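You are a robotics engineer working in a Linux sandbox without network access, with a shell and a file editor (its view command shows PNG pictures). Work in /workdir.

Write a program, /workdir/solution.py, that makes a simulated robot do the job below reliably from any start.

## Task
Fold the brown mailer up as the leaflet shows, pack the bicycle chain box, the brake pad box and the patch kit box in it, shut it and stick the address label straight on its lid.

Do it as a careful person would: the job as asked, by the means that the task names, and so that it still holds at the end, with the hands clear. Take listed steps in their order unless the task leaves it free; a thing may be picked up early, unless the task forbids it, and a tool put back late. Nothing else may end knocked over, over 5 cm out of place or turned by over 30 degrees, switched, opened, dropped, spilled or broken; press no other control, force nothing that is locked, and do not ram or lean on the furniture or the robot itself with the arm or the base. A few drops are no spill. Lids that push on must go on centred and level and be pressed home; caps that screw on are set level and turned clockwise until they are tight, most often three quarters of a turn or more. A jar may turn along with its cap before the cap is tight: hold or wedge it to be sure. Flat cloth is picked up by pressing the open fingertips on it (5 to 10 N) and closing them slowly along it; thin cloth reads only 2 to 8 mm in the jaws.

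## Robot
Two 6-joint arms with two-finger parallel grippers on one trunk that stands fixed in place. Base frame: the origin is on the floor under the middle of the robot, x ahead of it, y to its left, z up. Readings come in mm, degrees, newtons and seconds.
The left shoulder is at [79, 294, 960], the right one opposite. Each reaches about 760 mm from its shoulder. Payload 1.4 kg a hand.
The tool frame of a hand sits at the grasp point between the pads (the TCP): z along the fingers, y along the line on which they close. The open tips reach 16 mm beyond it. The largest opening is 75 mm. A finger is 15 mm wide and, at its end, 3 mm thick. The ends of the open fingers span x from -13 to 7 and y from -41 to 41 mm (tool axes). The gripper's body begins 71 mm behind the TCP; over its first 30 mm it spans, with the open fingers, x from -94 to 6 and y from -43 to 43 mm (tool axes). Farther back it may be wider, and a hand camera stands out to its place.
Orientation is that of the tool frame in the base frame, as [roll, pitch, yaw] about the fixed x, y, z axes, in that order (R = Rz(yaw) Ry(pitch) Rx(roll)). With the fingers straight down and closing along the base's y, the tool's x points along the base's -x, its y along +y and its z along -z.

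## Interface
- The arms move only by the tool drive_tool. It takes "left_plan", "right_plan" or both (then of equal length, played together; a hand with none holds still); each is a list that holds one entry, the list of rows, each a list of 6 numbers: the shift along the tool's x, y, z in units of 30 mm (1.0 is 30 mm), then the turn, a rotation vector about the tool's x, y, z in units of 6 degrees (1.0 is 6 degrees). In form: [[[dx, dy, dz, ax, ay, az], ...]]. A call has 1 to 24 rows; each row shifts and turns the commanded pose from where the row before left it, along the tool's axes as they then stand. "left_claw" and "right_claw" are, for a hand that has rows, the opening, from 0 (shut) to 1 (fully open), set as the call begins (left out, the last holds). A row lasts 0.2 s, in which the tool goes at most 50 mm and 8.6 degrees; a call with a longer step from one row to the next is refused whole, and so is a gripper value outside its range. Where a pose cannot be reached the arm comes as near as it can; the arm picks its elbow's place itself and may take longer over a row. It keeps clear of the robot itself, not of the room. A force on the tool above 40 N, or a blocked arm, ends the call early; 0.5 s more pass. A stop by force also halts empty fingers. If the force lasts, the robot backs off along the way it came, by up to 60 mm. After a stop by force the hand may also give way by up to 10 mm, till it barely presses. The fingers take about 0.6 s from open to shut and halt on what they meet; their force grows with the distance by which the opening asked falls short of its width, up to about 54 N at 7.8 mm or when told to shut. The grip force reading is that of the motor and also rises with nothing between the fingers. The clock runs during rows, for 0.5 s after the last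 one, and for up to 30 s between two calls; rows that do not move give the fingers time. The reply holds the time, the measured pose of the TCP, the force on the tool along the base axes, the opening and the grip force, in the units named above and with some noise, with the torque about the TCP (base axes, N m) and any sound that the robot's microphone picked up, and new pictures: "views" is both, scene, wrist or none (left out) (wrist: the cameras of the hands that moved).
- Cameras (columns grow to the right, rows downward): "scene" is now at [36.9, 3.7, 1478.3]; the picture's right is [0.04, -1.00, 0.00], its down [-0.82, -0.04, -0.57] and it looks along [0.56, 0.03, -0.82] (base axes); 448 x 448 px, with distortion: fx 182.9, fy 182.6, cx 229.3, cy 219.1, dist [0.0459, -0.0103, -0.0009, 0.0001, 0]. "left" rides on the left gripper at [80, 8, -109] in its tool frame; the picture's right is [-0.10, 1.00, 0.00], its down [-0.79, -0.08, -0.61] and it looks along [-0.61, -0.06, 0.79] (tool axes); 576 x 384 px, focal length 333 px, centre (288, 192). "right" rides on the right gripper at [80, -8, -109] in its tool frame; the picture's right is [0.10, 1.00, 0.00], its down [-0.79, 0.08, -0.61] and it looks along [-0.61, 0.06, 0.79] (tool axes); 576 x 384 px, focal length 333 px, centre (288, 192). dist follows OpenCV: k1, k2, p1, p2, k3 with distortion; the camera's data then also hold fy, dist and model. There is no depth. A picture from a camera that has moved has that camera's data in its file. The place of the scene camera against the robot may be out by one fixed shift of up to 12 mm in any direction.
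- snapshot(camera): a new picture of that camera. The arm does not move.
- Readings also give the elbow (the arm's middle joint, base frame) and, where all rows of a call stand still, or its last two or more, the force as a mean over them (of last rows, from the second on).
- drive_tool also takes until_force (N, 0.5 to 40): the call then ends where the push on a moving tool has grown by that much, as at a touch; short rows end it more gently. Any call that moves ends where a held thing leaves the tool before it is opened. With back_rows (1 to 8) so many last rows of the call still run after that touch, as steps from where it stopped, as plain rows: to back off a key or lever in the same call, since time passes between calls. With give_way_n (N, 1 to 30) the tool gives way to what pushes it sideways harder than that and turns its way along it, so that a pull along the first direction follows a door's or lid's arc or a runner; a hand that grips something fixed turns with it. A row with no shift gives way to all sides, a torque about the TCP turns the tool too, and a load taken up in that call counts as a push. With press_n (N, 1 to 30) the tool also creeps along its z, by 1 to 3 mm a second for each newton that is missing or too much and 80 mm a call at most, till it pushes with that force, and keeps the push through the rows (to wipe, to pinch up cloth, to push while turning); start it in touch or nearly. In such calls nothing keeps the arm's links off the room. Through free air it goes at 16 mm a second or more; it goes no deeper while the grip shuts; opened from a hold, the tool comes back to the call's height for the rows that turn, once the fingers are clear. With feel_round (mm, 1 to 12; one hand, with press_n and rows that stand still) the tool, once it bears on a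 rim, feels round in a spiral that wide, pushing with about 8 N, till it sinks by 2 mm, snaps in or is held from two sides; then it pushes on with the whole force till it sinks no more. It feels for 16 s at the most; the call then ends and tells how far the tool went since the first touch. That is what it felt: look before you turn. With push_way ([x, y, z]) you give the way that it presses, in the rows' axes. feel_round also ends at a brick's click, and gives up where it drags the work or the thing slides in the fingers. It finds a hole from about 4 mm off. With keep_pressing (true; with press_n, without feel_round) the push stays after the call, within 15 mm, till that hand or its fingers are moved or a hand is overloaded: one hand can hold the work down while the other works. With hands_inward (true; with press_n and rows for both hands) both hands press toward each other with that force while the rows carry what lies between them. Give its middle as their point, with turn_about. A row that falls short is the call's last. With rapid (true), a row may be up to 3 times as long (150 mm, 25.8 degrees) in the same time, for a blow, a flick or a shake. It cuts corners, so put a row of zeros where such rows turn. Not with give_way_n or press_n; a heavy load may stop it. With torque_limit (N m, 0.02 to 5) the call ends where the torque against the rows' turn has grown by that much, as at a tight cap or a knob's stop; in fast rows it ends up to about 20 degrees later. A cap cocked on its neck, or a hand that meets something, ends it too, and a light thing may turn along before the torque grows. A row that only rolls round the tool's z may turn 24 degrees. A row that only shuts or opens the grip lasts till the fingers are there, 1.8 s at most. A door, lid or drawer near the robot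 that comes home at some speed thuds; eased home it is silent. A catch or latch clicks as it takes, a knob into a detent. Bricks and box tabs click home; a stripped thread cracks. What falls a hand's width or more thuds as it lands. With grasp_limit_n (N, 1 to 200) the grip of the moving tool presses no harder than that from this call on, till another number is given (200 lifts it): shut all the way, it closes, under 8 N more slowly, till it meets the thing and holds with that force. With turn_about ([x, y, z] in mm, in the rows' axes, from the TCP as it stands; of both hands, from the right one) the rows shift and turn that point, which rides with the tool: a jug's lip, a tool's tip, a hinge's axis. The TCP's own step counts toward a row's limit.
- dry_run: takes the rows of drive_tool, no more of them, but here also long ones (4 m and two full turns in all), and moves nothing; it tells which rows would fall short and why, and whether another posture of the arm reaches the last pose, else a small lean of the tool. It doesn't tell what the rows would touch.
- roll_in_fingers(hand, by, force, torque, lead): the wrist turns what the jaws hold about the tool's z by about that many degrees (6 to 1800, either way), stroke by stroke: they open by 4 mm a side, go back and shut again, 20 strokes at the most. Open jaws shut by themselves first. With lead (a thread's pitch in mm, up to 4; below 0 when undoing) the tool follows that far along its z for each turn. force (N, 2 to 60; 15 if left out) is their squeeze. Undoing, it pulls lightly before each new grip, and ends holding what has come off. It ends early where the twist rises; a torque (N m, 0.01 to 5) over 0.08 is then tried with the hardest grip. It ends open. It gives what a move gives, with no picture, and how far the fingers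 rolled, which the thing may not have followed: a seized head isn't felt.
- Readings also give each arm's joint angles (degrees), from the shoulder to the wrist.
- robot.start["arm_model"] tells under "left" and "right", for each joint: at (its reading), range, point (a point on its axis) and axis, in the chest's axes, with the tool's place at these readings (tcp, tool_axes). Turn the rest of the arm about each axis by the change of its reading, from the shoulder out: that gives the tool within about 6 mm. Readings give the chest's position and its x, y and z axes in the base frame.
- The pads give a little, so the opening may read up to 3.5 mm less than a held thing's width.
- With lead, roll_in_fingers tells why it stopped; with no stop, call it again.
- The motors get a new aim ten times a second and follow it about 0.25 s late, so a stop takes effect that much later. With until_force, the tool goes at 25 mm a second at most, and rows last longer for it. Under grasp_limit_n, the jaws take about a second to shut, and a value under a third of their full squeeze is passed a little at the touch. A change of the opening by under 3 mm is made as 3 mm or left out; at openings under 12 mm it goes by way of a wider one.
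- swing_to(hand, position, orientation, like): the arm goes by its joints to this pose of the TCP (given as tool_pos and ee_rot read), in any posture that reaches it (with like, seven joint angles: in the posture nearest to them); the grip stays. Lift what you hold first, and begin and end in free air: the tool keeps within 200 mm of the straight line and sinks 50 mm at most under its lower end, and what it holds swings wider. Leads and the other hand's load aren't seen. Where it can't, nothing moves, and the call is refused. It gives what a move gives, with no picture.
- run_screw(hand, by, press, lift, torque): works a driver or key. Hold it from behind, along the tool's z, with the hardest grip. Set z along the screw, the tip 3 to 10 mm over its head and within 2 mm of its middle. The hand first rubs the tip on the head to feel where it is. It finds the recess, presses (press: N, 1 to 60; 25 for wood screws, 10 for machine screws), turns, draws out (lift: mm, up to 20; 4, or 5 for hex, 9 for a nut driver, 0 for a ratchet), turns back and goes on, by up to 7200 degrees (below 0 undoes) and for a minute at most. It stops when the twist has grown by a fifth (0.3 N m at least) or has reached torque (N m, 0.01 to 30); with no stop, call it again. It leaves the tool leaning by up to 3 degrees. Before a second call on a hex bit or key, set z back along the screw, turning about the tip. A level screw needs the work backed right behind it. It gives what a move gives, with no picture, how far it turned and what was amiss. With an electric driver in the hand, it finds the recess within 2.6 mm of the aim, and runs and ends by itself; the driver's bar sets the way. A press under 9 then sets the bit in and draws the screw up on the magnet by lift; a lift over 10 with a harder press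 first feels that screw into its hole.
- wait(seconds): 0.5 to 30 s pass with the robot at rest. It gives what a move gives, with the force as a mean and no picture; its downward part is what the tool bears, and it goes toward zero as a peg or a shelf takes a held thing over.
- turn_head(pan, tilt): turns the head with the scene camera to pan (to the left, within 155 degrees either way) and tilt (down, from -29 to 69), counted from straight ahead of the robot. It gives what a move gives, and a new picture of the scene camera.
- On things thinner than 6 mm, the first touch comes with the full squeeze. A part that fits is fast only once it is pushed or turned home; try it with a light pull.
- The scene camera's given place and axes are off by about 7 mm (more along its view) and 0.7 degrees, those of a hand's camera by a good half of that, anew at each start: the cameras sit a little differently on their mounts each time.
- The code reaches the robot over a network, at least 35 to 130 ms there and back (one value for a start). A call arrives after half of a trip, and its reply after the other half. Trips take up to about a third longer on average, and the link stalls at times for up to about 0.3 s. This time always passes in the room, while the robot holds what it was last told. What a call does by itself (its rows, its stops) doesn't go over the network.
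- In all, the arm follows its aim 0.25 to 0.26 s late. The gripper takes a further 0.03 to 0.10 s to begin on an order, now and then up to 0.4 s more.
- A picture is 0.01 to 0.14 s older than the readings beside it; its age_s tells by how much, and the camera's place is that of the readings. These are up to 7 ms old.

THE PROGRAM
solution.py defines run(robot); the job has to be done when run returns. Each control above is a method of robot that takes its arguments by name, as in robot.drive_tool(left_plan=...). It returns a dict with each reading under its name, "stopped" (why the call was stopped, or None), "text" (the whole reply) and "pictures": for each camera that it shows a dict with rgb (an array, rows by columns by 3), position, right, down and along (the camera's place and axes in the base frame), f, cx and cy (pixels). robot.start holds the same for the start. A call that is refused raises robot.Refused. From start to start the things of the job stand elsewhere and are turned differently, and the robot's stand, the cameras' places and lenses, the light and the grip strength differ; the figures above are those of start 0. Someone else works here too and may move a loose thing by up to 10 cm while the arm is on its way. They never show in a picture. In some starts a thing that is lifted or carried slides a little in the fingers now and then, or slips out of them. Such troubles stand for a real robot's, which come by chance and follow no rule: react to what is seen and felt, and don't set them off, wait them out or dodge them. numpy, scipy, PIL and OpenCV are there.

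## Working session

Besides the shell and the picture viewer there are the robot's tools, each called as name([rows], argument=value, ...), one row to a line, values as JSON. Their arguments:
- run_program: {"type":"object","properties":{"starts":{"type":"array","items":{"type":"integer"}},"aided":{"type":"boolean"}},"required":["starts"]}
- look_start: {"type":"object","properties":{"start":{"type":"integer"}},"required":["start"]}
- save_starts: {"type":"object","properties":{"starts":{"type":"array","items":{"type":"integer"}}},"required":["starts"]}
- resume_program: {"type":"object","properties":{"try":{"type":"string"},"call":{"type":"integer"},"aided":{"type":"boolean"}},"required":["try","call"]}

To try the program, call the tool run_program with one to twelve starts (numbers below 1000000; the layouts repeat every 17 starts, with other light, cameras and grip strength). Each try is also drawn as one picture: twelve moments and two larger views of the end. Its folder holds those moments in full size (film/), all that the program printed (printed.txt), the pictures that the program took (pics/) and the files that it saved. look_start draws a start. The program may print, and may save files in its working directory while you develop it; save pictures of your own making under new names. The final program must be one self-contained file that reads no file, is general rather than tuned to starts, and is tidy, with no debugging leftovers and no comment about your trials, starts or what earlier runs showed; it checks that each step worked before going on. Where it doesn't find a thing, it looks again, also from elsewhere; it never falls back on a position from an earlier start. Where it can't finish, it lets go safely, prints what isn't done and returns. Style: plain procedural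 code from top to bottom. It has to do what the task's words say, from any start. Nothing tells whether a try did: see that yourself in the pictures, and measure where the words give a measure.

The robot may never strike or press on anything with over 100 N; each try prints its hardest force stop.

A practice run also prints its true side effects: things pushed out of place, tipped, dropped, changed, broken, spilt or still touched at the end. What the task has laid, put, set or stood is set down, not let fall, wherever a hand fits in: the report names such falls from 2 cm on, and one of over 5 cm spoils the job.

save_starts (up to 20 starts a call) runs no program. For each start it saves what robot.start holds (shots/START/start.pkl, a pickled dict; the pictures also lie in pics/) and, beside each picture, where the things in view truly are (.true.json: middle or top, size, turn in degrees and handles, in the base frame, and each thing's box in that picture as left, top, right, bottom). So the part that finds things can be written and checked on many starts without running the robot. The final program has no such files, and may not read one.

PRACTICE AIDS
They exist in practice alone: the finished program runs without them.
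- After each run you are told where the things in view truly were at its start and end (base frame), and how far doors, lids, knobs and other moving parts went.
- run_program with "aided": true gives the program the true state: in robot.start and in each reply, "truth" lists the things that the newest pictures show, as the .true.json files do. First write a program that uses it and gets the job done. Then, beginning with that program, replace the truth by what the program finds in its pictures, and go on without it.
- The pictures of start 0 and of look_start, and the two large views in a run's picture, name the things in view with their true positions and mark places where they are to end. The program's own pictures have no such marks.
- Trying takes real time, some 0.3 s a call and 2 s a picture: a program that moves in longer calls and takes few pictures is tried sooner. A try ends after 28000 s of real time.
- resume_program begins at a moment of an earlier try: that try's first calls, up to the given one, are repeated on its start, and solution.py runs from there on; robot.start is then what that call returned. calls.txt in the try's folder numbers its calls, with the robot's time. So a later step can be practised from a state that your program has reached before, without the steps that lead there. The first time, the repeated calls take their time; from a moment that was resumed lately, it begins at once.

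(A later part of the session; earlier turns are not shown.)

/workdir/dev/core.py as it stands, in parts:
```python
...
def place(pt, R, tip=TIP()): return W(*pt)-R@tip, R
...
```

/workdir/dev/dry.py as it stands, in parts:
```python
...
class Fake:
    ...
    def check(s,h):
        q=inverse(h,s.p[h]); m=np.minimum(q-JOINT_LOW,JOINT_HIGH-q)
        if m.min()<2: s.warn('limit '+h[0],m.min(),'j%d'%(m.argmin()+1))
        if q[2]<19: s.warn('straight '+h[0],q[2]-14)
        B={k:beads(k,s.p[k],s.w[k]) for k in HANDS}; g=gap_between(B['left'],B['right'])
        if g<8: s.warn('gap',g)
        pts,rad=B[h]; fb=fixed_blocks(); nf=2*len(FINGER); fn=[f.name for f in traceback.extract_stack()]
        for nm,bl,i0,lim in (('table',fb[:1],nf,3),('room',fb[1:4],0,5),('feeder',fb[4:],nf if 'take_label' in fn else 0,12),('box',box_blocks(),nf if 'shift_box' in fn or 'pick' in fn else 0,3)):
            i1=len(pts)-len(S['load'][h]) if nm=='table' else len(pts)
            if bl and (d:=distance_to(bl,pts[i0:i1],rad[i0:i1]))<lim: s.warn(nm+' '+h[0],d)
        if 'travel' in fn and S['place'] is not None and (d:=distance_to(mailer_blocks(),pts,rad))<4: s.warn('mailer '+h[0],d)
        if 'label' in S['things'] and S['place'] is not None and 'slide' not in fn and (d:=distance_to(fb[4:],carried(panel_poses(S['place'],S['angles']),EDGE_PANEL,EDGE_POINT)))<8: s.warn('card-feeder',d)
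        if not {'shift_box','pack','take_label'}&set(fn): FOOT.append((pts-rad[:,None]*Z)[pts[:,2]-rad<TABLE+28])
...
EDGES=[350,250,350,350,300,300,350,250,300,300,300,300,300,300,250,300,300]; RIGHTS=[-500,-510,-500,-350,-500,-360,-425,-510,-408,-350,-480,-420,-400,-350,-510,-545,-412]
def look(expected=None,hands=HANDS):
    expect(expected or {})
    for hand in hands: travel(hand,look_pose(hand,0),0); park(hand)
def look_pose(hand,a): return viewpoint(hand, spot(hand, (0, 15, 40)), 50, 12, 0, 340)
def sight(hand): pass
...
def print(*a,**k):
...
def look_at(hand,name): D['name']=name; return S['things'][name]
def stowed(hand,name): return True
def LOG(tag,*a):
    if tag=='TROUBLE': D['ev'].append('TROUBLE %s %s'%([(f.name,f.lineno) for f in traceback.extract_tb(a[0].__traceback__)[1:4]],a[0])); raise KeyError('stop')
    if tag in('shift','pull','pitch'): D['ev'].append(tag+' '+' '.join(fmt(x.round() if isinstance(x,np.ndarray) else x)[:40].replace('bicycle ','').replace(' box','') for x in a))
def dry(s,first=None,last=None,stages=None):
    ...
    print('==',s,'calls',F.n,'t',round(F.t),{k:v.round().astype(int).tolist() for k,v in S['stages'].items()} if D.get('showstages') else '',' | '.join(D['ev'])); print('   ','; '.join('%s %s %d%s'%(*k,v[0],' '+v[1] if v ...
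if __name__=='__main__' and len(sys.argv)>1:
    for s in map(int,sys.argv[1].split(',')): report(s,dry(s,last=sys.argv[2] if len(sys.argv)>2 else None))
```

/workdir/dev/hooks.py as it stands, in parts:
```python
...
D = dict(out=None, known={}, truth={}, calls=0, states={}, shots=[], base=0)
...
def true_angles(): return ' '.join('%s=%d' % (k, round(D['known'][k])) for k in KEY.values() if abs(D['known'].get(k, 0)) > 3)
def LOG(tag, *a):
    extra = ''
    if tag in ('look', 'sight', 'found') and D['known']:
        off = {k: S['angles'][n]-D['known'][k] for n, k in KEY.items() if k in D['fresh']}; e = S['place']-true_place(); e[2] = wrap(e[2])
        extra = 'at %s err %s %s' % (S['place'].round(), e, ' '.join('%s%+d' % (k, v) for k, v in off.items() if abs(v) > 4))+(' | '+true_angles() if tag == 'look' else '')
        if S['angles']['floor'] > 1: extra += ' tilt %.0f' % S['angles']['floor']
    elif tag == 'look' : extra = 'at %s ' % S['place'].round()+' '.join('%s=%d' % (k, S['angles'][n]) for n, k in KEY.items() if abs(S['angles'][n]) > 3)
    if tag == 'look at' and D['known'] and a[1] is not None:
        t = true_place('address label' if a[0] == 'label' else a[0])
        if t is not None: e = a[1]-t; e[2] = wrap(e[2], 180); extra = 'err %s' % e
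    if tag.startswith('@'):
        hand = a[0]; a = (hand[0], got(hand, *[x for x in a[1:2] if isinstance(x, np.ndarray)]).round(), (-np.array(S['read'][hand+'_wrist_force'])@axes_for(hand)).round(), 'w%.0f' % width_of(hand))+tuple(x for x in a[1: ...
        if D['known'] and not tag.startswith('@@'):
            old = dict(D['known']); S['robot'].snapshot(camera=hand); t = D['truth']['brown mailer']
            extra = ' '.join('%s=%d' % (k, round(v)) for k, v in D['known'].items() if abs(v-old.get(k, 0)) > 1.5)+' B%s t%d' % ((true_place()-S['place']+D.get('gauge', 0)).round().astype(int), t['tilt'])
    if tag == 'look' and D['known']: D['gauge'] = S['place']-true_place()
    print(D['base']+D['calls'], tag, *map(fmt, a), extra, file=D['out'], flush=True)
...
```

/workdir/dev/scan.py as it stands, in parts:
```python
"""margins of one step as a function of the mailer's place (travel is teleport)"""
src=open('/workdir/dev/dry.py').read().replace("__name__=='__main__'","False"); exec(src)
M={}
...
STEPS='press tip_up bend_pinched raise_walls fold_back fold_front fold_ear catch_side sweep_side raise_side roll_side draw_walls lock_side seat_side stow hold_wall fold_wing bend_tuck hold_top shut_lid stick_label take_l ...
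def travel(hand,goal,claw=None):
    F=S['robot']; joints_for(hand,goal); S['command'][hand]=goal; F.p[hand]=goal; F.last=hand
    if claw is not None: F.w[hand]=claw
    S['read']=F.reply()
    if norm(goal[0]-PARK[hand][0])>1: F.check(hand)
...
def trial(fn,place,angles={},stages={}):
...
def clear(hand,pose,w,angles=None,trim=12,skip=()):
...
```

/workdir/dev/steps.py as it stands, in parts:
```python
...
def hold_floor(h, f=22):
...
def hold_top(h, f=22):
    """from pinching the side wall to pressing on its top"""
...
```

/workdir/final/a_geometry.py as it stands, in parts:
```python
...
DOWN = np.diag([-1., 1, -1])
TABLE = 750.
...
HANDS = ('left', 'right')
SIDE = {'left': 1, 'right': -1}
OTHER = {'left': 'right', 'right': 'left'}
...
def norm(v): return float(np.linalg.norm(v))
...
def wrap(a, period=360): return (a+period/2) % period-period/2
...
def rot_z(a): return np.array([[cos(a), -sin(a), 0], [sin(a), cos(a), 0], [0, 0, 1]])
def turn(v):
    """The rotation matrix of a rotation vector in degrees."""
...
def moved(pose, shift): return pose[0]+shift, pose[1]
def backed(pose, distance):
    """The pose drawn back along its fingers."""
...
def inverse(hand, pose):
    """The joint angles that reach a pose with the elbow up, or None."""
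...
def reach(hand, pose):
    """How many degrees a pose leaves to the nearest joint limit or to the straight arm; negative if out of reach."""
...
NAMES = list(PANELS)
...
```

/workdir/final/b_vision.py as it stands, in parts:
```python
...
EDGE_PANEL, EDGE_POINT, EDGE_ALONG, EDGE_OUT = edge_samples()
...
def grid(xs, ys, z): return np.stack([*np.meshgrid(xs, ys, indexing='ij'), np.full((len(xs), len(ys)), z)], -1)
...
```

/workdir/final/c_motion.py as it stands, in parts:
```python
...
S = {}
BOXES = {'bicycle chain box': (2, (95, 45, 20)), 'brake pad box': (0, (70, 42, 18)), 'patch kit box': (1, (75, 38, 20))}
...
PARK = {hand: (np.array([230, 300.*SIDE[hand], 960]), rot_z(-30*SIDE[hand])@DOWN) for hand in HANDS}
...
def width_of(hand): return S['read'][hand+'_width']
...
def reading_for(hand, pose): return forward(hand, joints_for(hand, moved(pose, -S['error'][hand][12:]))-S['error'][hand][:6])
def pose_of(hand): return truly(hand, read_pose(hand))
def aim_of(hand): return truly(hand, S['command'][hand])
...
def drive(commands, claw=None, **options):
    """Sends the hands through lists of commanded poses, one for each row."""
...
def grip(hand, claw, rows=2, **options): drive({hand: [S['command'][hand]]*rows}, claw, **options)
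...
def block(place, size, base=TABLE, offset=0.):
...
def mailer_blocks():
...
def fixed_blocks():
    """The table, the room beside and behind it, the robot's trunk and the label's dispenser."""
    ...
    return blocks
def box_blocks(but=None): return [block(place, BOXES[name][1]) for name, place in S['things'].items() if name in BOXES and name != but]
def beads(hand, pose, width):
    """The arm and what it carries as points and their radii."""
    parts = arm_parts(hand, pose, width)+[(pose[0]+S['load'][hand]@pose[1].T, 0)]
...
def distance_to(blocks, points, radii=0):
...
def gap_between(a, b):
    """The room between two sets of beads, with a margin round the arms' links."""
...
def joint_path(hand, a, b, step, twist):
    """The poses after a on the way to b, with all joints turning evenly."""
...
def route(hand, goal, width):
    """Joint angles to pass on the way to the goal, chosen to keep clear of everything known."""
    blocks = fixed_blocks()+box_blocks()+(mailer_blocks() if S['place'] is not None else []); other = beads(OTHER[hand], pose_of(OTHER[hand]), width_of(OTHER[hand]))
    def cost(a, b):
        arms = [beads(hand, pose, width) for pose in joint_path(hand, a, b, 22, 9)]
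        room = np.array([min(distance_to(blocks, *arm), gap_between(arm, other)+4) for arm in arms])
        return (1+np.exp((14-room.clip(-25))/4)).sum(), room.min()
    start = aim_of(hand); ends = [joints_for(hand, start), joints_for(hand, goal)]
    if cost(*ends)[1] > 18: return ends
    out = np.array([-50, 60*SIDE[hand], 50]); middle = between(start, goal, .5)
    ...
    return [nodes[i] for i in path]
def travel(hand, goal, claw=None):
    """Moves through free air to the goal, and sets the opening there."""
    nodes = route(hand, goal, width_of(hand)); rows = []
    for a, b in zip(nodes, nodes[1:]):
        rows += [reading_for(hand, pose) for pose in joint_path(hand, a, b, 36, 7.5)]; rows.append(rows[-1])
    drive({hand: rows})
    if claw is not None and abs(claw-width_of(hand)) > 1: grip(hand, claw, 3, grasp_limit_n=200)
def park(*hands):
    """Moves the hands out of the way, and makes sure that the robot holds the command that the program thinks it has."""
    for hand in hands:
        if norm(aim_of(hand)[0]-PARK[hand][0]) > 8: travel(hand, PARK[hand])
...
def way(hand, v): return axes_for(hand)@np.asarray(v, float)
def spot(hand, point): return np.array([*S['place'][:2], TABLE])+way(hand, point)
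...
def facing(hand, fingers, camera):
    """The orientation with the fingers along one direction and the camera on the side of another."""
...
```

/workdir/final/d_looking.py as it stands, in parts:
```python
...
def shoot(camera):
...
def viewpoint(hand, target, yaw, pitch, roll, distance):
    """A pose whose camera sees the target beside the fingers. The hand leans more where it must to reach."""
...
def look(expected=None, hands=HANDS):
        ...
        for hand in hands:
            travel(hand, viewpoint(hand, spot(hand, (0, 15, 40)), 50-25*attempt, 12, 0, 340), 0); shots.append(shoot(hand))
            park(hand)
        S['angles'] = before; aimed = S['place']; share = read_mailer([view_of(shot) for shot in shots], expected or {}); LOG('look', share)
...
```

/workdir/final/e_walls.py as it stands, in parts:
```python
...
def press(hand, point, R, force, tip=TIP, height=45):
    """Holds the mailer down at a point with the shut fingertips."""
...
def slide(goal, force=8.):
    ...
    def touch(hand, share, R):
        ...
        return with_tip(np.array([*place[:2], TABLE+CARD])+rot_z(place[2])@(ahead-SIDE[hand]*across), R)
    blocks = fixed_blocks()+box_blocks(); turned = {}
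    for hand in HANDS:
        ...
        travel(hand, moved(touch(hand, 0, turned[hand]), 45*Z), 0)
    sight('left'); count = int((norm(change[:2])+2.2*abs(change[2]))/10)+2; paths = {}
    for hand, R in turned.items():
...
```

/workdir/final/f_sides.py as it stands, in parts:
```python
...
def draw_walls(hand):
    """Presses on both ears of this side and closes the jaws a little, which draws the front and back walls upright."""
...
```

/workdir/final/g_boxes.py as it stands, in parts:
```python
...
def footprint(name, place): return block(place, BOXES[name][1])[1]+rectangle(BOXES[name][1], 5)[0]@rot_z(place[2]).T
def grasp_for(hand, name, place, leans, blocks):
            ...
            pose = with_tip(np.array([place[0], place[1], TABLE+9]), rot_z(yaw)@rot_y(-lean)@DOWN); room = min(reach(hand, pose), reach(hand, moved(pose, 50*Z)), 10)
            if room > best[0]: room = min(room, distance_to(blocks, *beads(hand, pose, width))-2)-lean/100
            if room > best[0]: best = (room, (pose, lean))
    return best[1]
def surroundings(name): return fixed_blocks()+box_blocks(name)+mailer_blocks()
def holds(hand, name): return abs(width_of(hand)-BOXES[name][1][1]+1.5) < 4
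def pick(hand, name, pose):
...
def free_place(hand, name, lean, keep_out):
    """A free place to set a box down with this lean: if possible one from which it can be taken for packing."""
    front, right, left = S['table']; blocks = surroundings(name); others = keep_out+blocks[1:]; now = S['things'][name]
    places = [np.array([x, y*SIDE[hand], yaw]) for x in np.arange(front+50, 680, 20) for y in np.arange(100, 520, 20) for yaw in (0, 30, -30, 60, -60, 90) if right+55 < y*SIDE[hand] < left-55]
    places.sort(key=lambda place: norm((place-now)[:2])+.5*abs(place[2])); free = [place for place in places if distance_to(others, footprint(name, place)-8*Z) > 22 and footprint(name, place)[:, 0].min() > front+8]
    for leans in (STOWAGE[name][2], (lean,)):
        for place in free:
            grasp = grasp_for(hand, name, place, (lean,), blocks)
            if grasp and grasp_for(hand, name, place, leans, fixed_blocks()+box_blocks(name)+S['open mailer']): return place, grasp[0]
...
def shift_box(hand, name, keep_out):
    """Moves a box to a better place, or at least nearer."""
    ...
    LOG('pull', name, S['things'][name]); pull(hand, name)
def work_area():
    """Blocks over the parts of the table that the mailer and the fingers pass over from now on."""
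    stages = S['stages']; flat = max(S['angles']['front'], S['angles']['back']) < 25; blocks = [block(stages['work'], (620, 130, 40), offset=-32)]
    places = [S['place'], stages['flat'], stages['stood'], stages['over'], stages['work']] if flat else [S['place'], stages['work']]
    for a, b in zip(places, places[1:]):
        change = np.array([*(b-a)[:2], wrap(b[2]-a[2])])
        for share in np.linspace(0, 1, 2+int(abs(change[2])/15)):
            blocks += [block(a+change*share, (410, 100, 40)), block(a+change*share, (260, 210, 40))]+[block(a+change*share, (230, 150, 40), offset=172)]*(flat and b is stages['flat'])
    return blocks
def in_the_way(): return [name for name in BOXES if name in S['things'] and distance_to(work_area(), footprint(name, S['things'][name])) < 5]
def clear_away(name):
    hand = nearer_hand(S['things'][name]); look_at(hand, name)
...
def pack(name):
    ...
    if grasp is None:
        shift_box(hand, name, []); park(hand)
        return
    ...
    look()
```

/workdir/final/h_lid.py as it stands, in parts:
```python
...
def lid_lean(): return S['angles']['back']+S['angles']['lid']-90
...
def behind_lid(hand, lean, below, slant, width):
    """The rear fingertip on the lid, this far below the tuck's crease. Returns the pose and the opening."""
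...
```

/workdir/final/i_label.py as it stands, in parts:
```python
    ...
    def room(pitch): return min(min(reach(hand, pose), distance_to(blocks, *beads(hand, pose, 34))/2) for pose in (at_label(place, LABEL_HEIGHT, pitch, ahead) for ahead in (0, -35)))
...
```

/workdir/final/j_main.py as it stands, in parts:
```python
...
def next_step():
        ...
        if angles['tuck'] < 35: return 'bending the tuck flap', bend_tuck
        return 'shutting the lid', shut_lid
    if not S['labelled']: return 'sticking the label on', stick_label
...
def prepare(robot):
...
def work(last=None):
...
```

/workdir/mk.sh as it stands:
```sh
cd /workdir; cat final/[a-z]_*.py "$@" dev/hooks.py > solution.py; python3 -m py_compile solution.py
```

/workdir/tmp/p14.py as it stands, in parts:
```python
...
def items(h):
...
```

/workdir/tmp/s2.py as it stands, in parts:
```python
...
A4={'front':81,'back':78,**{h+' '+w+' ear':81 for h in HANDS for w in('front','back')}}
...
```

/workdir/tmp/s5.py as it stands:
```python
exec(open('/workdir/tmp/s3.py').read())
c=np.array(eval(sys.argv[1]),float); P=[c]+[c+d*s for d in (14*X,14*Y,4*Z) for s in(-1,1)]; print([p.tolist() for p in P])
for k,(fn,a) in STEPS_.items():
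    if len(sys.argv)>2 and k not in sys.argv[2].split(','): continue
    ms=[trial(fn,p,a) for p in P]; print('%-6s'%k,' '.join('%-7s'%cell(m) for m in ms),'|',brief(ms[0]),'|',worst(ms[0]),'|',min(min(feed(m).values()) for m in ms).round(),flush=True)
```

View /workdir/tmp/a.png

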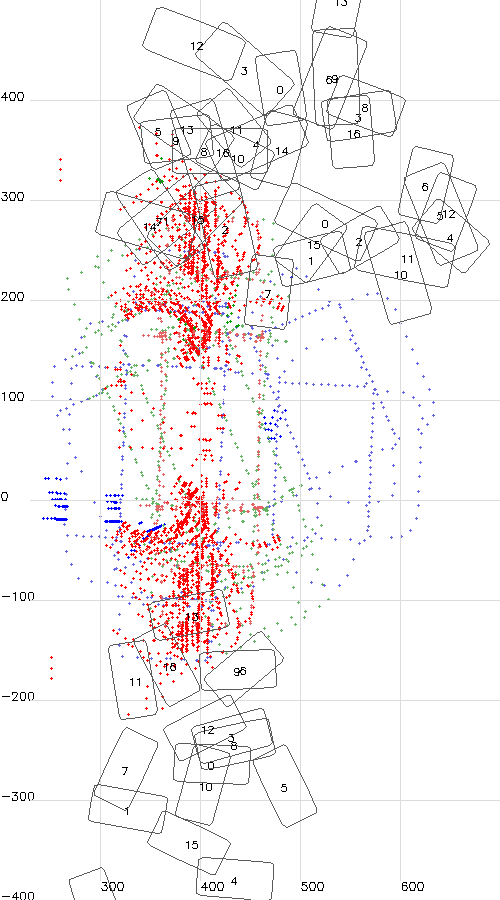

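```bash
cd /workdir && python3 - <<'E'
s=open('final/g_boxes.py').read()
a=s.index("def work_area():"); b=s.index("def clear_away")
s=s[:a]+'''def work_area():
    """Points on the parts of the table that the mailer and the fingertips pass over from now on."""
    stages = S['stages']; flat = max(S['angles']['front'], S['angles']['back']) < 25; lying = EDGE_POINT[abs(EDGE_POINT[:, 1]) < 110]
    places = [S['place'], stages['flat'], stages['stood'], stages['over'], stages['work']] if flat else [S['place'], stages['work']]
    fingers = grid(np.arange(-300, 301, 20.), np.arange(-90, 51, 20.), 0).reshape(-1, 3); patches = [(stages['work'], fingers)]
    for a, b in zip(places, places[1:]):
        change = np.array([*(b-a)[:2], wrap(b[2]-a[2])])
        patches += [(a+change*share, (EDGE_POINT if b is stages['flat'] else lying)[::3]) for share in np.linspace(0, 1, 2+int(abs(change[2])/10+norm(change[:2])/40))]
    return np.vstack([[*place[:2], TABLE+9]+points@rot_z(place[2]).T for place, points in patches])
def in_the_way(): return [name for name in BOXES if name in S['things'] and distance_to([block(S['things'][name], BOXES[name][1])], work_area()) < 2]
'''+s[b:]
s=s.replace("blocks = surroundings(name); others = keep_out+blocks[1:]; now","blocks = surroundings(name); now")
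s=s.replace("places.sort(key=lambda place: norm((place-now)[:2])+.5*abs(place[2])); free = [place for place in places if distance_to(others, footprint(name, place)-8*Z) > 22 and footprint(name, place)[:, 0].min() > front+8]",
"""places.sort(key=lambda place: norm((place-now)[:2])+.5*abs(place[2]))
    def free(place):
        outline = footprint(name, place)
        return outline[:, 0].min() > front+8 and distance_to([block(place, BOXES[name][1])], keep_out) > 20 and distance_to(blocks[1:], outline-8*Z) > 22""")
s=s.replace("""        for place in free:
""","""        for place in filter(free, places):
""")
s=s.replace("shift_box(hand, name, []); park","shift_box(hand, name, [spot(hand, 0*Z)]); park")
open('final/g_boxes.py','w').write(s)
E
(python3 dev/dry.py 0,1,2,3,4,5,6,7,8 > tmp/d1.txt &  python3 dev/dry.py 9,10,11,12,13,14,15,16 > tmp/d2.txt; wait) ; cat tmp/d1.txt tmp/d2.txt | cut -c1-700
```

```text
== 0 calls 391 t 716  shift brake pad [481. 412. -81.] 0 [520. 380. 60.] | shift brake pad [ 520. 380. -120.] 0 [520. 380. 0.] | shift brake pad [ 520. 380. -180.] 0 [520. 380. 0.] | shift brake pad [ 520. 380. -180.] 0 [520. 380. 0.] | shift brake pad [ 520. 380. -180.] 0 [520. 380. 0.] | CRASH [('dry', 77), ('work', 43), ('require', 8)] RuntimeError('packing the brake pad box did not succeed')
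    card-feeder travel 0; card-feeder pick>travel 0; card-feeder shift_box>pick 0; card-feeder set_down>travel 0; card-feeder shift_box>set_down 0; card-feeder park>travel 0; gap fold_side>roll_side 6; gap fold_side>lock_side 4
== 1 calls 402 t 727  shift chain [ 367. 281. -141.] 0 [540. 320. 0.] | shift brake pad [ 512. 241. -166.] 0 [540. 240. -30.] | shift brake pad [540. 240. -30.] 10 [540. 240. 0.] | shift brake pad [ 540. 240. -180.] 10 [540. 240. 0.] | shift brake pad [ 540. 240. -180.] 10 [540. 240. 0.] | shift brake pad [ 540. 240. -180.] 10 [540. 240. 0.] | CRASH [('dry', 77), ('work', 43), ('require', 8)] RuntimeError('packing the brake pad box did not succeed')
    gap fold_side>roll_side 6; gap fold_side>lock_side 4
== 2 calls 390 t 710  shift chain [426. 272. -77.] 0 [540. 340. 30.] | shift brake pad [ 560. 260. -150.] 10 [560. 260. 0.] | shift brake pad [ 560. 260. -180.] 10 [560. 260. 0.] | shift brake pad [ 560. 260. -180.] 10 [560. 260. 0.] | shift brake pad [ 560. 260. -180.] 10 [560. 260. 0.] | CRASH [('dry', 77), ('work', 43), ('require', 8)] RuntimeError('packing the brake pad box did not succeed')
    gap fold_side>roll_side 6; gap fold_side>lock_side 4
== 3 calls 390 t 706  shift patch kit [ 432. -236. -165.] 0 [ 440. -280. 0.] | shift brake pad [ 559. 384. -171.] 10 [560. 380. 0.] | shift brake pad [ 560. 380. -180.] 10 [560. 380. 0.] | shift brake pad [ 560. 380. -180.] 10 [560. 380. 0.] | shift brake pad [ 560. 380. -180.] 10 [560. 380. 0.] | CRASH [('dry', 77), ('work', 43), ('require', 8)] RuntimeError('packing the brake pad box did not succeed')
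    gap fold_side>roll_side 6; gap fold_side>lock_side 4
== 4 calls 390 t 714  shift chain [ 457. 357. -156.] 0 [510. 360. 90.] | shift brake pad [651. 264. -40.] 30 [650. 260. 0.] | shift brake pad [ 650. 260. -180.] 30 [650. 260. 0.] | shift brake pad [ 650. 260. -180.] 30 [650. 260. 0.] | shift brake pad [ 650. 260. -180.] 30 [650. 260. 0.] | CRASH [('dry', 77), ('work', 43), ('require', 8)] RuntimeError('packing the brake pad box did not succeed')
    gap fold_side>roll_side 6; gap fold_side>lock_side 4
== 5 calls 395 t 714  shift brake pad [359. 370. -67.] 0 [350. 420. 0.] | pull chain [641. 286. -68.] | shift brake pad [ 350. 420. -180.] 0 [350. 420. 0.] | shift brake pad [ 350. 420. -180.] 0 [350. 420. 0.] | shift brake pad [ 350. 420. -180.] 0 [350. 420. 0.] | shift brake pad [ 350. 420. -180.] 0 [350. 420. 0.] | CRASH [('dry', 77), ('work', 43), ('require', 8)] RuntimeError('packing the brake pad box did not succeed')
    gap fold_side>roll_side 6; gap fold_side>lock_side 4
== 6 calls 425 t 842  shift patch kit [ 444. -169. -140.] 0 [ 520. -200. 0.] | pull brake pad [ 626. 315. -103.] | shift brake pad [ 536. 313. -103.] 0 [540. 320. 0.] | shift brake pad [ 540. 320. -180.] 10 [540. 320. 0.] | shift brake pad [ 540. 320. -180.] 10 [540. 320. 0.] | CRASH [('dry', 77), ('work', 43), ('require', 8)] RuntimeError('packing the brake pad box did not succeed')
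    feeder r shift_box>set_down 1; gap slide>travel -10; gap bring_to>slide -28; gap park>travel 0; gap fold_side>roll_side 6; gap fold_side>lock_side 4
== 7 calls 414 t 781  shift chain [360. 280. -56.] 0 [540. 300. 0.] | shift brake pad [469. 208. -97.] 0 [580. 220. 90.] | shift brake pad [580. 220. -90.] 0 [580. 220. 90.] | shift brake pad [580. 220. -90.] 0 [580. 220. 90.] | shift brake pad [580. 220. -90.] 0 [580. 220. 90.] | shift brake pad [580. 220. -90.] 0 [580. 220. 90.] | CRASH [('dry', 77), ('work', 43), ('require', 8)] RuntimeError('packing the brake pad box did not succeed')
    gap fold_side>roll_side 5; gap fold_side>lock_side 2
== 8 calls 404 t 732  shift chain [405. 350. -73.] 0 [410. 420. 0.] | shift patch kit [ 435. -244. -168.] 0 [ 430. -280. 0.] | shift brake pad [566. 394. -20.] 10 [570. 400. 0.] | shift brake pad [ 570. 400. -180.] 10 [570. 400. 0.] | shift brake pad [ 570. 400. -180.] 10 [570. 400. 0.] | shift brake pad [ 570. 400. -180.] 10 [570. 400. 0.] | CRASH [('dry', 77), ('work', 43), ('require', 8)] RuntimeError('packing the brake pad box did not succeed')
    feeder r shift_box>pick 7; gap fold_side>roll_side 6; gap fold_side>lock_side 4
== 9 calls 413 t 753  shift brake pad [ 377. 361. -174.] 0 [370. 420. 0.] | shift patch kit [ 438. -170. -178.] 20 [ 430. -280. 0.] | shift brake pad [ 370. 420. -180.] 0 [370. 420. 0.] | shift brake pad [ 370. 420. -180.] 0 [370. 420. 0.] | shift brake pad [ 370. 420. -180.] 0 [370. 420. 0.] | shift brake pad [ 370. 420. -180.] 0 [370. 420. 0.] | CRASH [('dry', 77), ('work', 43), ('require', 8)] RuntimeError('packing the brake pad box did not succeed')
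    feeder r shift_box>pick 9; gap fold_side>roll_side 6; gap fold_side>lock_side 4
== 10 calls 402 t 728  shift brake pad [435. 343. -25.] 0 [530. 340. 0.] | shift chain [598. 227. -74.] 30 [610. 220. 0.] | shift brake pad [ 530. 340. -180.] 0 [530. 340. 0.] | shift brake pad [ 530. 340. -180.] 0 [530. 340. 0.] | shift brake pad [ 530. 340. -180.] 0 [530. 340. 0.] | shift brake pad [ 530. 340. -180.] 0 [530. 340. 0.] | CRASH [('dry', 77), ('work', 43), ('require', 8)] RuntimeError('packing the brake pad box did not succeed')
    gap fold_side>roll_side 6; gap fold_side>lock_side 4
== 11 calls 402 t 721  shift brake pad [434. 372. -51.] 0 [430. 420. 0.] | shift patch kit [ 333. -180. -81.] 0 [ 350. -280. 0.] | shift brake pad [ 430. 420. -180.] 0 [430. 420. 0.] | shift brake pad [ 430. 420. -180.] 0 [430. 420. 0.] | shift brake pad [ 430. 420. -180.] 0 [430. 420. 0.] | shift brake pad [ 430. 420. -180.] 0 [430. 420. 0.] | CRASH [('dry', 77), ('work', 43), ('require', 8)] RuntimeError('packing the brake pad box did not succeed')
    gap fold_side>roll_side 6; gap fold_side>lock_side 4
== 12 calls 383 t 703  shift patch kit [ 405. -228. -153.] 0 [ 410. -280. 0.] | pull brake pad [ 646. 288. -110.] | shift brake pad [ 556. 290. -110.] 0 [530. 280. 0.] | shift brake pad [ 530. 280. -180.] 0 [530. 280. 0.] | shift brake pad [ 530. 280. -180.] 0 [530. 280. 0.] | CRASH [('dry', 77), ('work', 43), ('require', 8)] RuntimeError('packing the brake pad box did not succeed')
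    gap fold_side>roll_side 6; gap fold_side>lock_side 4
== 13 calls 404 t 734  shift chain [384. 372. -35.] 0 [390. 420. 0.] | shift patch kit [ 389. -115. -169.] 10 [ 390. -280. 0.] | shift brake pad [ 538. 500. -100.] 10 [530. 500. 0.] | shift brake pad [ 530. 500. -180.] 10 [530. 500. 0.] | shift brake pad [ 530. 500. -180.] 10 [530. 500. 0.] | shift brake pad [ 530. 500. -180.] 10 [530. 500. 0.] | CRASH [('dry', 77), ('work', 43), ('require', 8)] RuntimeError('packing the brake pad box did not succeed')
    gap fold_side>roll_side 6; gap fold_side>lock_side 4
== 14 calls 402 t 730  shift chain [347. 275. -16.] 0 [540. 280. 30.] | shift brake pad [ 479. 351. -106.] 0 [520. 360. 60.] | shift brake pad [ 520. 360. -120.] 0 [520. 360. 0.] | shift brake pad [ 520. 360. -180.] 0 [520. 360. 0.] | shift brake pad [ 520. 360. -180.] 0 [520. 360. 0.] | shift brake pad [ 520. 360. -180.] 0 [520. 360. 0.] | CRASH [('dry', 77), ('work', 43), ('require', 8)] RuntimeError('packing the brake pad box did not succeed')
    gap fold_side>roll_side 6; gap fold_side>lock_side 4
== 15 calls 383 t 703  shift chain [ 395. 282. -135.] 0 [570. 340. -60.] | pull brake pad [ 511. 257. -126.] | shift brake pad [ 421. 266. -126.] 0 [430. 280. 0.] | shift brake pad [ 430. 280. -180.] 0 [430. 280. 0.] | shift brake pad [ 430. 280. -180.] 0 [430. 280. 0.] | CRASH [('dry', 77), ('work', 43), ('require', 8)] RuntimeError('packing the brake pad box did not succeed')
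    box l tip_up>press 0; gap fold_side>roll_side 6; gap fold_side>lock_side 4
== 16 calls 403 t 726  shift chain [ 420. 349. -180.] 0 [410. 420. 0.] | shift patch kit [ 367. -165. -62.] 0 [ 370. -280. 0.] | shift brake pad [551. 368. -85.] 0 [530. 360. 0.] | shift brake pad [ 530. 360. -180.] 0 [530. 360. 0.] | shift brake pad [ 530. 360. -180.] 0 [530. 360. 0.] | shift brake pad [ 530. 360. -180.] 0 [530. 360. 0.] | CRASH [('dry', 77), ('work', 43), ('require', 8)] RuntimeError('packing the brake pad box did not succeed')
    gap fold_side>roll_side 6; gap fold_side>lock_side 4
```

```bash
cd /workdir && python3 - <<'E'
s=open('final/e_walls.py').read()
a=s.index("    blocks = fixed_blocks()+box_blocks(); turned = {}"); b=s.index("    sight('left'); count")
s=s[:a]+'''    def room(turned):
        rooms = [7]
        for share in (0, .5, 1):
            poses = {hand: touch(hand, share, R) for hand, R in turned.items()}; arms = [beads(hand, moved(pose, 30*Z), 0) for hand, pose in poses.items()]
            rooms += [reach(hand, pose) for hand, pose in poses.items()]+[distance_to(blocks, *arm)/4 for arm in arms]+[gap_between(*arms)/3]
        return min(rooms)
    blocks = fixed_blocks()+box_blocks(); leans = [(near, out, yaw) for near in (0, 12, 24, 36) for out in (15, 25, 35) for yaw in (90, 60, 30)]
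    turned = max(({hand: turn([-SIDE[hand]*out, -near, 0])@rot_z(-SIDE[hand]*yaw)@DOWN for hand in HANDS} for near, out, yaw in leans), key=room)
    for hand, R in turned.items(): travel(hand, moved(touch(hand, 0, R), 45*Z), 0)
'''+s[b:]
open('final/e_walls.py','w').write(s)
s=open('final/g_boxes.py').read()
s=s.replace("room = min(room, distance_to(blocks, *beads(hand, pose, width))-2)-lean/100","room = min(room, distance_to(blocks, *beads(hand, moved(pose, 6*Z), width))-3)-lean/100")
open('final/g_boxes.py','w').write(s)
s=open('dev/dry.py').read()
s=s.replace("'slide' not in fn and (d","not {'slide','shift_box','clear_away'}&set(fn) and (d").replace("if g<8:","if g<3:")
open('dev/dry.py','w').write(s)
E
cat > dry_all.sh <<'E'
cd /workdir; (python3 dev/dry.py 0,1,2,3,4,5,6,7,8 $1 > tmp/d1.txt &  python3 dev/dry.py 9,10,11,12,13,14,15,16 $1 > tmp/d2.txt; wait) ; cat tmp/d1.txt tmp/d2.txt | sed -E 's/\. / /g; s/\.\]/]/g; s/ +/ /g; s/ pad| kit//g; s/\[ /[/g' | grep -v '^ *$' | cut -c1-450
E
time sh dry_all.sh
```

```text
== 0 calls 547 t 980 shift brake [481 412 -81] 0 [520 380 60] | pitch 28 28.9
 card-feeder travel 0; gap look>travel -43; gap park>travel -43; mailer r shut_lid>travel 0; room r stick_label 1
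== 1 calls 558 t 991 shift chain [367 281 -141] 0 [540 320 0] | shift brake [512 241 -166] 0 [540 240 -30] | pitch 46 8.4
 gap look>travel -43; gap park>travel -43; mailer r shut_lid>travel 0; room r stick_label 1
== 2 calls 558 t 996 shift chain [426 272 -77] 0 [540 340 30] | shift brake [560 260 -150] 10 [560 260 0] | pitch 28 22.6
 gap look>travel -43; gap park>travel -43; mailer r shut_lid>travel 0; room r stick_label 1
== 3 calls 546 t 973 shift patch [432 -236 -165] 0 [440 -280 0] | pitch 28 28.9
 gap look>travel -43; gap park>travel -43; mailer r shut_lid>travel 0; room r stick_label 1
== 4 calls 546 t 977 shift chain [457 357 -156] 0 [510 360 90] | pitch 28 28.9
 gap look>travel -43; gap park>travel -43; mailer r shut_lid>travel 0; room r stick_label 1
== 5 calls 551 t 985 shift brake [359 370 -67] 0 [350 420 0] | pull chain [641 286 -68] | pitch 28 28.9
 gap look>travel -43; gap park>travel -43; mailer r shut_lid>travel 0; room r stick_label 1
== 6 calls 605 t 1141 shift patch [444 -169 -140] 0 [440 -280 0] | pull brake [626 315 -103] | shift brake [536 313 -103] 0 [540 320 0] | pitch 28 28.9
 gap look>travel -43; gap park>travel -43; mailer r shut_lid>travel 0; room r stick_label 1
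== 7 calls 570 t 1041 shift chain [360 280 -56] 0 [540 300 0] | shift brake [469 208 -97] 0 [580 220 90] | pitch 40 8.6
 gap fold_side>lock_side 2; gap look>travel -44; gap park>travel -44; gap stick_label>travel -6; room r stick_label -1; gap stick_label 0
== 8 calls 560 t 996 shift chain [405 350 -73] 0 [410 420 0] | shift patch [435 -244 -168] 10 [430 -280 0] | pitch 28 15.3
 gap look>travel -43; gap park>travel -43; mailer r shut_lid>travel 0; room r stick_label 1
== 9 calls 569 t 1020 shift brake [377 361 -174] 0 [370 420 0] | shift patch [438 -170 -178] 20 [430 -280 0] | pitch 28 9.3
 feeder r shift_box>pick 9; gap look>travel -43; gap park>travel -43; mailer r shut_lid>travel 0; room r stick_label 1
== 10 calls 558 t 995 shift brake [435 343 -25] 0 [530 340 0] | shift chain [598 227 -74] 30 [610 220 0] | pitch 28 19.4
 gap look>travel -43; gap park>travel -43; mailer r shut_lid>travel 0; room r stick_label 1
== 11 calls 558 t 989 shift brake [434 372 -51] 0 [430 420 0] | shift patch [333 -180 -81] 0 [350 -280 0] | pitch 28 15.3
 gap look>travel -43; gap park>travel -43; mailer r shut_lid>travel 0; room r stick_label 1
== 12 calls 563 t 1004 shift patch [405 -228 -153] 0 [410 -280 0] | pull brake [646 288 -110] | shift brake [556 290 -110] 0 [530 280 0] | pitch 28 19.8
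 gap look>travel -43; gap park>travel -43; mailer r shut_lid>travel 0; room r stick_label 1
== 13 calls 560 t 997 shift chain [384 372 -35] 0 [390 420 0] | shift patch [389 -115 -169] 10 [390 -280 0] | pitch 28 11.9
 gap look>travel -43; gap park>travel -43; mailer r shut_lid>travel 0; room r stick_label 1
== 14 calls 558 t 995 shift chain [347 275 -16] 0 [540 280 30] | shift brake [479 351 -106] 0 [520 360 60] | pitch 28 23.9
 gap look>travel -43; gap park>travel -43; mailer r shut_lid>travel 0; room r stick_label 1
== 15 calls 551 t 990 shift chain [395 282 -135] 0 [570 340 -60] | pull brake [511 257 -126] | pitch 28 13.5
 box l tip_up>press 0; gap look>travel -43; gap park>travel -43; mailer r shut_lid>travel 0; room r stick_label 1
== 16 calls 559 t 991 shift chain [420 349 -180] 0 [410 420 0] | shift patch [367 -165 -62] 0 [370 -280 0] | pitch 28 8.1
 gap look>travel -43; gap park>travel -43; mailer r shut_lid>travel 0; room r stick_label 1
real	3m22.530s
user	6m39.080s
sys	0m1.856s
```

```bash
cd /workdir && cat > tmp/s11.py <<'E'
exec(open('/workdir/tmp/s3.py').read()); import itertools
def setup(fn,p,a): trial(fn,p,a)
for name,fn,p,a,h in (('floorL',lambda:hold_floor('left'),(410,78,-91),A4,'right'),('floorR',lambda:hold_floor('right'),(410,78,-91),A4,'left'),('ears',lambda:(hold_floor('left'),draw_walls('left')),(410,78,-91),A4,'right'),('tip',lambda:press('left', np.array([28, 96, 3]), facing('left', (-.761, -.204, -.616), X), 22, TIP_EDGE),(372,45,-92),{},'right')):
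    setup(fn,p,a); o=beads(OTHER[h],pose_of(OTHER[h]),0); print(name)
    for tgt in ((60,0,20),(110,0,20),(140,0,20)):
        row=[]
        for yaw,pitch,roll in ((0,12,0),(25,12,0),(50,12,0),(25,30,0),(50,30,0),(75,12,0),(75,30,0),(0,20,-25),(0,20,25)):
            v=viewpoint(h,spot(h,tgt),yaw,pitch,roll,300); row.append('%4d/%-3d'%(gap_between(beads(h,v,0),o),reach(h,v)))
        print('  ',tgt,*row)
setup(lambda:hold_top('left'),(410,78,-91),A8); h='right'; pose,w=behind_lid(h,lid_lean()-8,12,-10,75)
for sh in ((35,0,42),(35,0,55),(45,0,55),(20,0,20),(0,0,0)): print(sh,[('%s %d'%(b,a)) for a,b in clear(h,moved(pose,way(h,sh)),75,trim=0)[:3]])
E
python3 tmp/s11.py; grep -n "def shut" -A22 dev/steps.py | cut -c1-250 | head -40
```

```text
floorL
   (60, 0, 20)   40/23    64/29    75/31    93/52   123/50    82/27   141/49   107/50    -8/0  
   (110, 0, 20)   85/28   104/33   120/34   137/45   164/44   130/29   182/51   153/44   -48/5  
   (140, 0, 20)  115/30   130/35   147/35   163/41   188/41   159/30   206/50   181/42   -55/8  
floorR
   (60, 0, 20)   20/34    33/37    46/35    89/33   109/39    57/30   121/42   104/40   -70/17 
   (110, 0, 20)   64/36    74/37    92/34   129/30   153/39   105/28   169/35   151/41   -45/24 
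   (140, 0, 20)   93/37   102/37   120/34   153/29   181/41   133/27   198/28   179/43   -21/28 
ears
   (60, 0, 20)   -9/23    22/29    52/31    82/52   113/50    76/27   133/49   127/50    -1/0  
   (110, 0, 20)   40/28    75/33   106/34   132/45   159/44   123/29   181/51   175/44   -14/5  
   (140, 0, 20)   72/30   108/35   140/35   158/41   188/41   152/30   210/50   204/42   -15/8  
tip
   (60, 0, 20)   71/28   105/34   132/35   152/44   202/39   146/32   191/49   201/39   -31/3  
   (110, 0, 20)  124/32   158/36   183/36   206/35   238/34   179/33   231/46   239/34    -1/8  
   (140, 0, 20)  156/33   190/37   204/36   240/31   260/32   202/32   257/46   264/32    20/10 
(35, 0, 42) ['tuck 25', 'lid 28', 'right wing 44']
(35, 0, 55) ['tuck 30', 'lid 40', 'right wing 55']
(45, 0, 55) ['tuck 32', 'lid 40', 'right wing 50']
(20, 0, 20) ['tuck 11', 'lid 11', 'right wing 42']
(0, 0, 0) ['lid 11', 'tuck 13', 'right wing 47']
248:def shut(h):
249-    tip = lambda: finger(h, pose(h)[1], S['read'][h+'_width'], Y_)+[5, 0, 0]
250-    (p, R), w = ridge(h, -8, 0, 12, 0, -10, 75); travel(h, (p+vec(h, (70, -40, 50)), R), (p+vec(h, (35, 0, 42)), R)); grip({h: 75}); go({h: [(p, R)]}, step=12); settle({h: (p, R)}); st(h, 'behind', tip()); last = ((p, R), 75)
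251-    for a in ((2, 0, 11, 0, -12, 75), (12, 0, 10, 0, -14, 75), (22, 0, 9, 0, -16, 75), (32, 0, 8, 0, -18, 75), (34, 0, 8, 0, -18, 46),
252-              (38, 64, 9, 38), (43, 80, 13, 37), (48, 95, 18, 36), (53, 107, 24, 34), (57, 114, 28, 33), (62, 113, 30, 31), (67, 108, 30, 27),
253-              (72, 0, 28, 0, 16, 70), (80, 0, 24, 0, 16, 72), (88, 0, 22, 0, 16, 72)):
254-        pR, w = ridge(h, *a); mould(h, last, (pR, w), limit=9); last = (pR, w); st(h, 'shut %d %d' % a[:2], tip())
255-    mark('down'); pR, w = ridge(h, 90, 0, 22, 0, 16, 72); go({h: [pushing(h, pR, -15*Z_)]}, step=5, rest=8); st(h, 'home', tip())
256-    go({h: [pR, (pR[0]+10*Z_, pR[1])]}, step=4, rest=2); st(h, 'eased', tip()); go({h: [(pR[0]+70*Z_, pR[1])]}, step=8); st(h, 'off', tip())
257-def label_pose(b, z, beta, ahead=0., x=0.):
258-    """jaws above and below the label's near edge"""
259-    Rl = rz(b[2]); d = Rl@[0, C(beta), -Sn(beta)]; R = np.array([Rl[:, 0], np.cross(d, Rl[:, 0]), d]).T
260-    return np.array([b[0], b[1], z])+Rl@[x, -17+ahead, 0]-R@TIP(), R
261-def tl(name='', cam='scene'):
262-    photo(cam); P(name, [(t['centre'], t['yaw'], t['tilt']) for t in S['truth'] if t['name'] == 'address label'], [t['centre'] for t in S['truth'] if t['name'] == 'brown mailer'])
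263-def take_label(b, beta=30):
264-    h = 'right'; at_ = lambda ahead, dz=0: label_pose(b, 826+dz, beta, ahead)
265-    travel(h, at_(-50, 70)); go({h: [at_(-35)]}, claw={h: 34}); settle({h: at_(-35)}); tl('pre', h); e = aim(h)[0]-pose(h)[0]
266-    go({h: [(at_(0)[0]+e, at_(0)[1])]}, step=10, rest=1); settle({h: at_(0)}); tl('in', h); grip({h: 0}, 6, grasp_limit_n=20); tl('shut %.1f' % S['read'][h+'_width'], h)
267-    for a, dz in ((-10, 3), (-25, 8), (-45, 20), (-50, 60)): go({h: [at_(a, dz)]}, step=6, rest=1); tl('pull %s' % force(h), h)
268-def tip_at(h): p, R = pose(h); return p+R@TIP()
269-def peel():
270-    """rocks the label from side to side until it comes off"""
```

```bash
cd /workdir && python3 - <<'E'
s=open('final/d_looking.py').read()
s=s.replace("            travel(hand, viewpoint(hand, spot(hand, (0, 15, 40)), 50-25*attempt, 12, 0, 340), 0); shots.append(shoot(hand))\n            park(hand)",
"            travel(hand, overlook(hand, 50-25*attempt), 0); shots.append(shoot(hand)); park(hand)")
s=s.replace("def look(expected=None","""def overlook(hand, yaw):
    \"\"\"A view of the whole mailer or, while the other hand holds it, of this hand's half.\"\"\"
    if OTHER[hand] in S['held']: return viewpoint(hand, spot(hand, (100, -5, 20)), yaw, 24, 0, 300)
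    return viewpoint(hand, spot(hand, (0, 15, 40)), yaw, 12, 0, 340)
def look(expected=None""")
open('final/d_looking.py','w').write(s)
s=open('dev/dry.py').read()
s=s.replace("look_pose(hand,0)","overlook(hand,50)")
s=s.replace("    if tag in('shift','pull','pitch'):","    if tag=='route' and a[2]<6: D['ev'].append('route %s %s %s %d'%(traceback.extract_stack()[-4].name,a[0],[int(i) for i in a[1]],a[2]))\n    if tag in('shift','pull','pitch'):")
open('dev/dry.py','w').write(s)
s=open('final/g_boxes.py').read()
s=s.replace("patches = [(stages['work'], fingers)]","patches = [(stages['work'], fingers)]+[(stages['flat'], grid([-180, -160, -140], [80, 100, 120], 0).reshape(-1, 3))]*flat")
open('final/g_boxes.py','w').write(s)
E
python3 dev/dry.py 15
```

```text
== 15 calls 551 t 987  shift chain [ 395. 282. -135.] 0 [570. 340. -60.] | pull brake pad [ 511. 257. -126.] | route look left [0, 5, 4, 1] -39 | route park left [0, 4, 5, 1] -39 | route shut_lid right [0, 2, 1] 0 | pitch 28 13.5 | route park right [0, 1] -4
    box l tip_up>press 0; gap look>travel -43; gap park>travel -43; mailer r shut_lid>travel 0; room r stick_label 1
```

```bash
cd /workdir && sed -i 's/^def stowed(hand,name): return True/def stowed(hand,name): park(hand); return True/' dev/dry.py && cat > tmp/s12.py <<'E'
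exec(open('/workdir/tmp/s3.py').read())
trial(lambda:hold_top('left'),(410,78,-91),A8); h='right'; pose,w=behind_lid(h,lid_lean()-8,12,-10,75); goal=moved(pose,way(h,(35,0,42)))
print(goal[0],inverse(h,goal),inverse(h,PARK[h]))
for n,v in (('goal',goal),('back',backed(goal,60)),('up',moved(goal,70*Z)),('out',moved(goal,np.array([-50,-60,50]))),('old',moved(pose,way(h,(70,-40,50))))):
    print(n,reach(h,v),inverse(h,v),[round(distance_to(mailer_blocks(),*beads(h,p,75))) for p in joint_path(h,inverse(h,PARK[h]),inverse(h,v),30,12)][-10:] if reach(h,v)>-9 else '')
E
python3 tmp/s12.py
```

```text
[441.9  24.5 951.7] [ 32.1  46.7  48.5  68.9  53.8 -48.2] [  6.  -13.7 121.1  72.6  90.  -24. ]
goal 17.23295904972334 [ 32.1  46.7  48.5  68.9  53.8 -48.2] [176, 163, 150, 134, 110, 85, 61, 42, 30, 26]
back 3.06311483210699 [ 27.8  48.9  33.3  84.9  52.7 -53.4] [194, 186, 178, 159, 139, 119, 100, 84, 69, 56]
up -99.0 None 
out 17.317839475874038 [ 28.7  27.4  68.4  70.7  53.  -52.3] [227, 213, 200, 188, 178, 162, 132, 103, 76, 55]
old 26.655068536694046 [ 31.1  31.4  72.   61.3  53.6 -49.4] [207, 191, 176, 161, 148, 128, 100, 67, 35, 11]
```

```bash
cd /workdir && cat > tmp/s13.py <<'E'
exec(open('/workdir/dev/dry.py').read().replace("__name__=='__main__'","False"))
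F=dry(3,last='shutting'); print(S['place'],{k:round(v) for k,v in S['angles'].items()})
hold_top('left'); h='right'; pose,w=behind_lid(h,lid_lean()-8,12,-10,75); goal=moved(pose,way(h,(35,0,42)))
print([round(distance_to(mailer_blocks(),*beads(h,p,30))) for p in joint_path(h,inverse(h,PARK[h]),inverse(h,goal),20,12)], clear(h,goal,30) if 0 else '')
for n,b in zip(NAMES,mailer_blocks()): print(n,round(distance_to([b],*beads(h,goal,30))),end='; ')
E
python3 tmp/s13.py
```

```text
[412.  80. -95.] {'floor': 0, 'front': 87, 'back': 84, 'lid': 0, 'tuck': 48, 'left front ear': 90, 'left back ear': 90, 'left wing': 92, 'left outer': 90, 'left top': 82, 'left inner': 98, 'right front ear': 90, 'right back ear': 90, 'right wing': 92, 'right outer': 90, 'right top': 82, 'right inner': 98}
[261, 248, 235, 222, 209, 197, 185, 174, 163, 154, 145, 134, 118, 100, 81, 62, 44, 27, 16, 8, 6] 
floor 177; front 149; back 124; lid 30; tuck 6; left front ear 186; left back ear 181; left wing 121; left outer 182; left top 177; left inner 177; right front ear 138; right back ear 131; right wing 45; right outer 129; right top 126; right inner 127; 
```

```bash
cd /workdir && python3 - <<'E'
s=open('final/c_motion.py').read()
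s=s.replace("def box_blocks(but=None): return [block(place, BOXES[name][1]) for name, place in S['things'].items() if name in BOXES and name != but]\n",
"def box_blocks(but=None): return [block(place, BOXES[name][1]) for name, place in S['things'].items() if name in BOXES and name != but]\ndef surroundings(but=None): return fixed_blocks()+box_blocks(but)+(mailer_blocks() if S['place'] is not None else [])\n")
s=s.replace("blocks = fixed_blocks()+box_blocks()+(mailer_blocks() if S['place'] is not None else []); other","blocks = surroundings(); other")
a=s.index("def travel("); b=s.index("def park(")
s=s[:a]+'''def travel(hand, goal, claw=None):
    """Moves through free air to the goal. The opening is set on the way or, where there is no room for that, at the goal."""
    early = claw is not None and distance_to(surroundings(), *beads(hand, aim_of(hand), claw)) > 25
    nodes = route(hand, goal, claw if early else width_of(hand)); rows = []
    for a, b in zip(nodes, nodes[1:]):
        rows += [reading_for(hand, pose) for pose in joint_path(hand, a, b, 36, 7.5)]; rows.append(rows[-1])
    if early: drive({hand: rows}, claw, grasp_limit_n=200)
    else: drive({hand: rows})
    if claw is not None and abs(claw-width_of(hand)) > 1.5: grip(hand, claw, 3, grasp_limit_n=200)
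'''+s[b:]
open('final/c_motion.py','w').write(s)
s=open('final/g_boxes.py').read()
s=s.replace("def surroundings(name): return fixed_blocks()+box_blocks(name)+mailer_blocks()\n","")
open('final/g_boxes.py','w').write(s)
s=open('dev/hooks.py').read()
s=s.replace("def LOG(tag, *a):\n    extra = ''\n","def LOG(tag, *a):\n    extra = ''\n    if tag == 'route' and a[2] > 5 or tag in ('mount', 'things'): return\n    if tag == 'errors': a = (a[0], a[1][:6], a[2][:6])\n    if tag == 'route': a = (a[0], [int(i) for i in a[1]], a[2])\n")
open('dev/hooks.py','w').write(s)
E
cat > dev/f2.py <<'E'
def main(robot):
    D['tries']=2; prepare(robot); work('folding the right ears')
E
sh mk.sh dev/f2.py
cat > outs.sh <<'E'
# sh outs.sh RUNPREFIX [grep -v pattern]
for d in /workdir/runs/$1*; do echo "== $(basename $d)"; grep -Ev "${2:-^$}" $d/out.txt | tail -${N:-200} | sed -E 's/\. / /g; s/\.\]/]/g; s/ +/ /g; s/\[ /[/g' | cut -c1-${W:-190}; done
E
```

```text
(no output)
```

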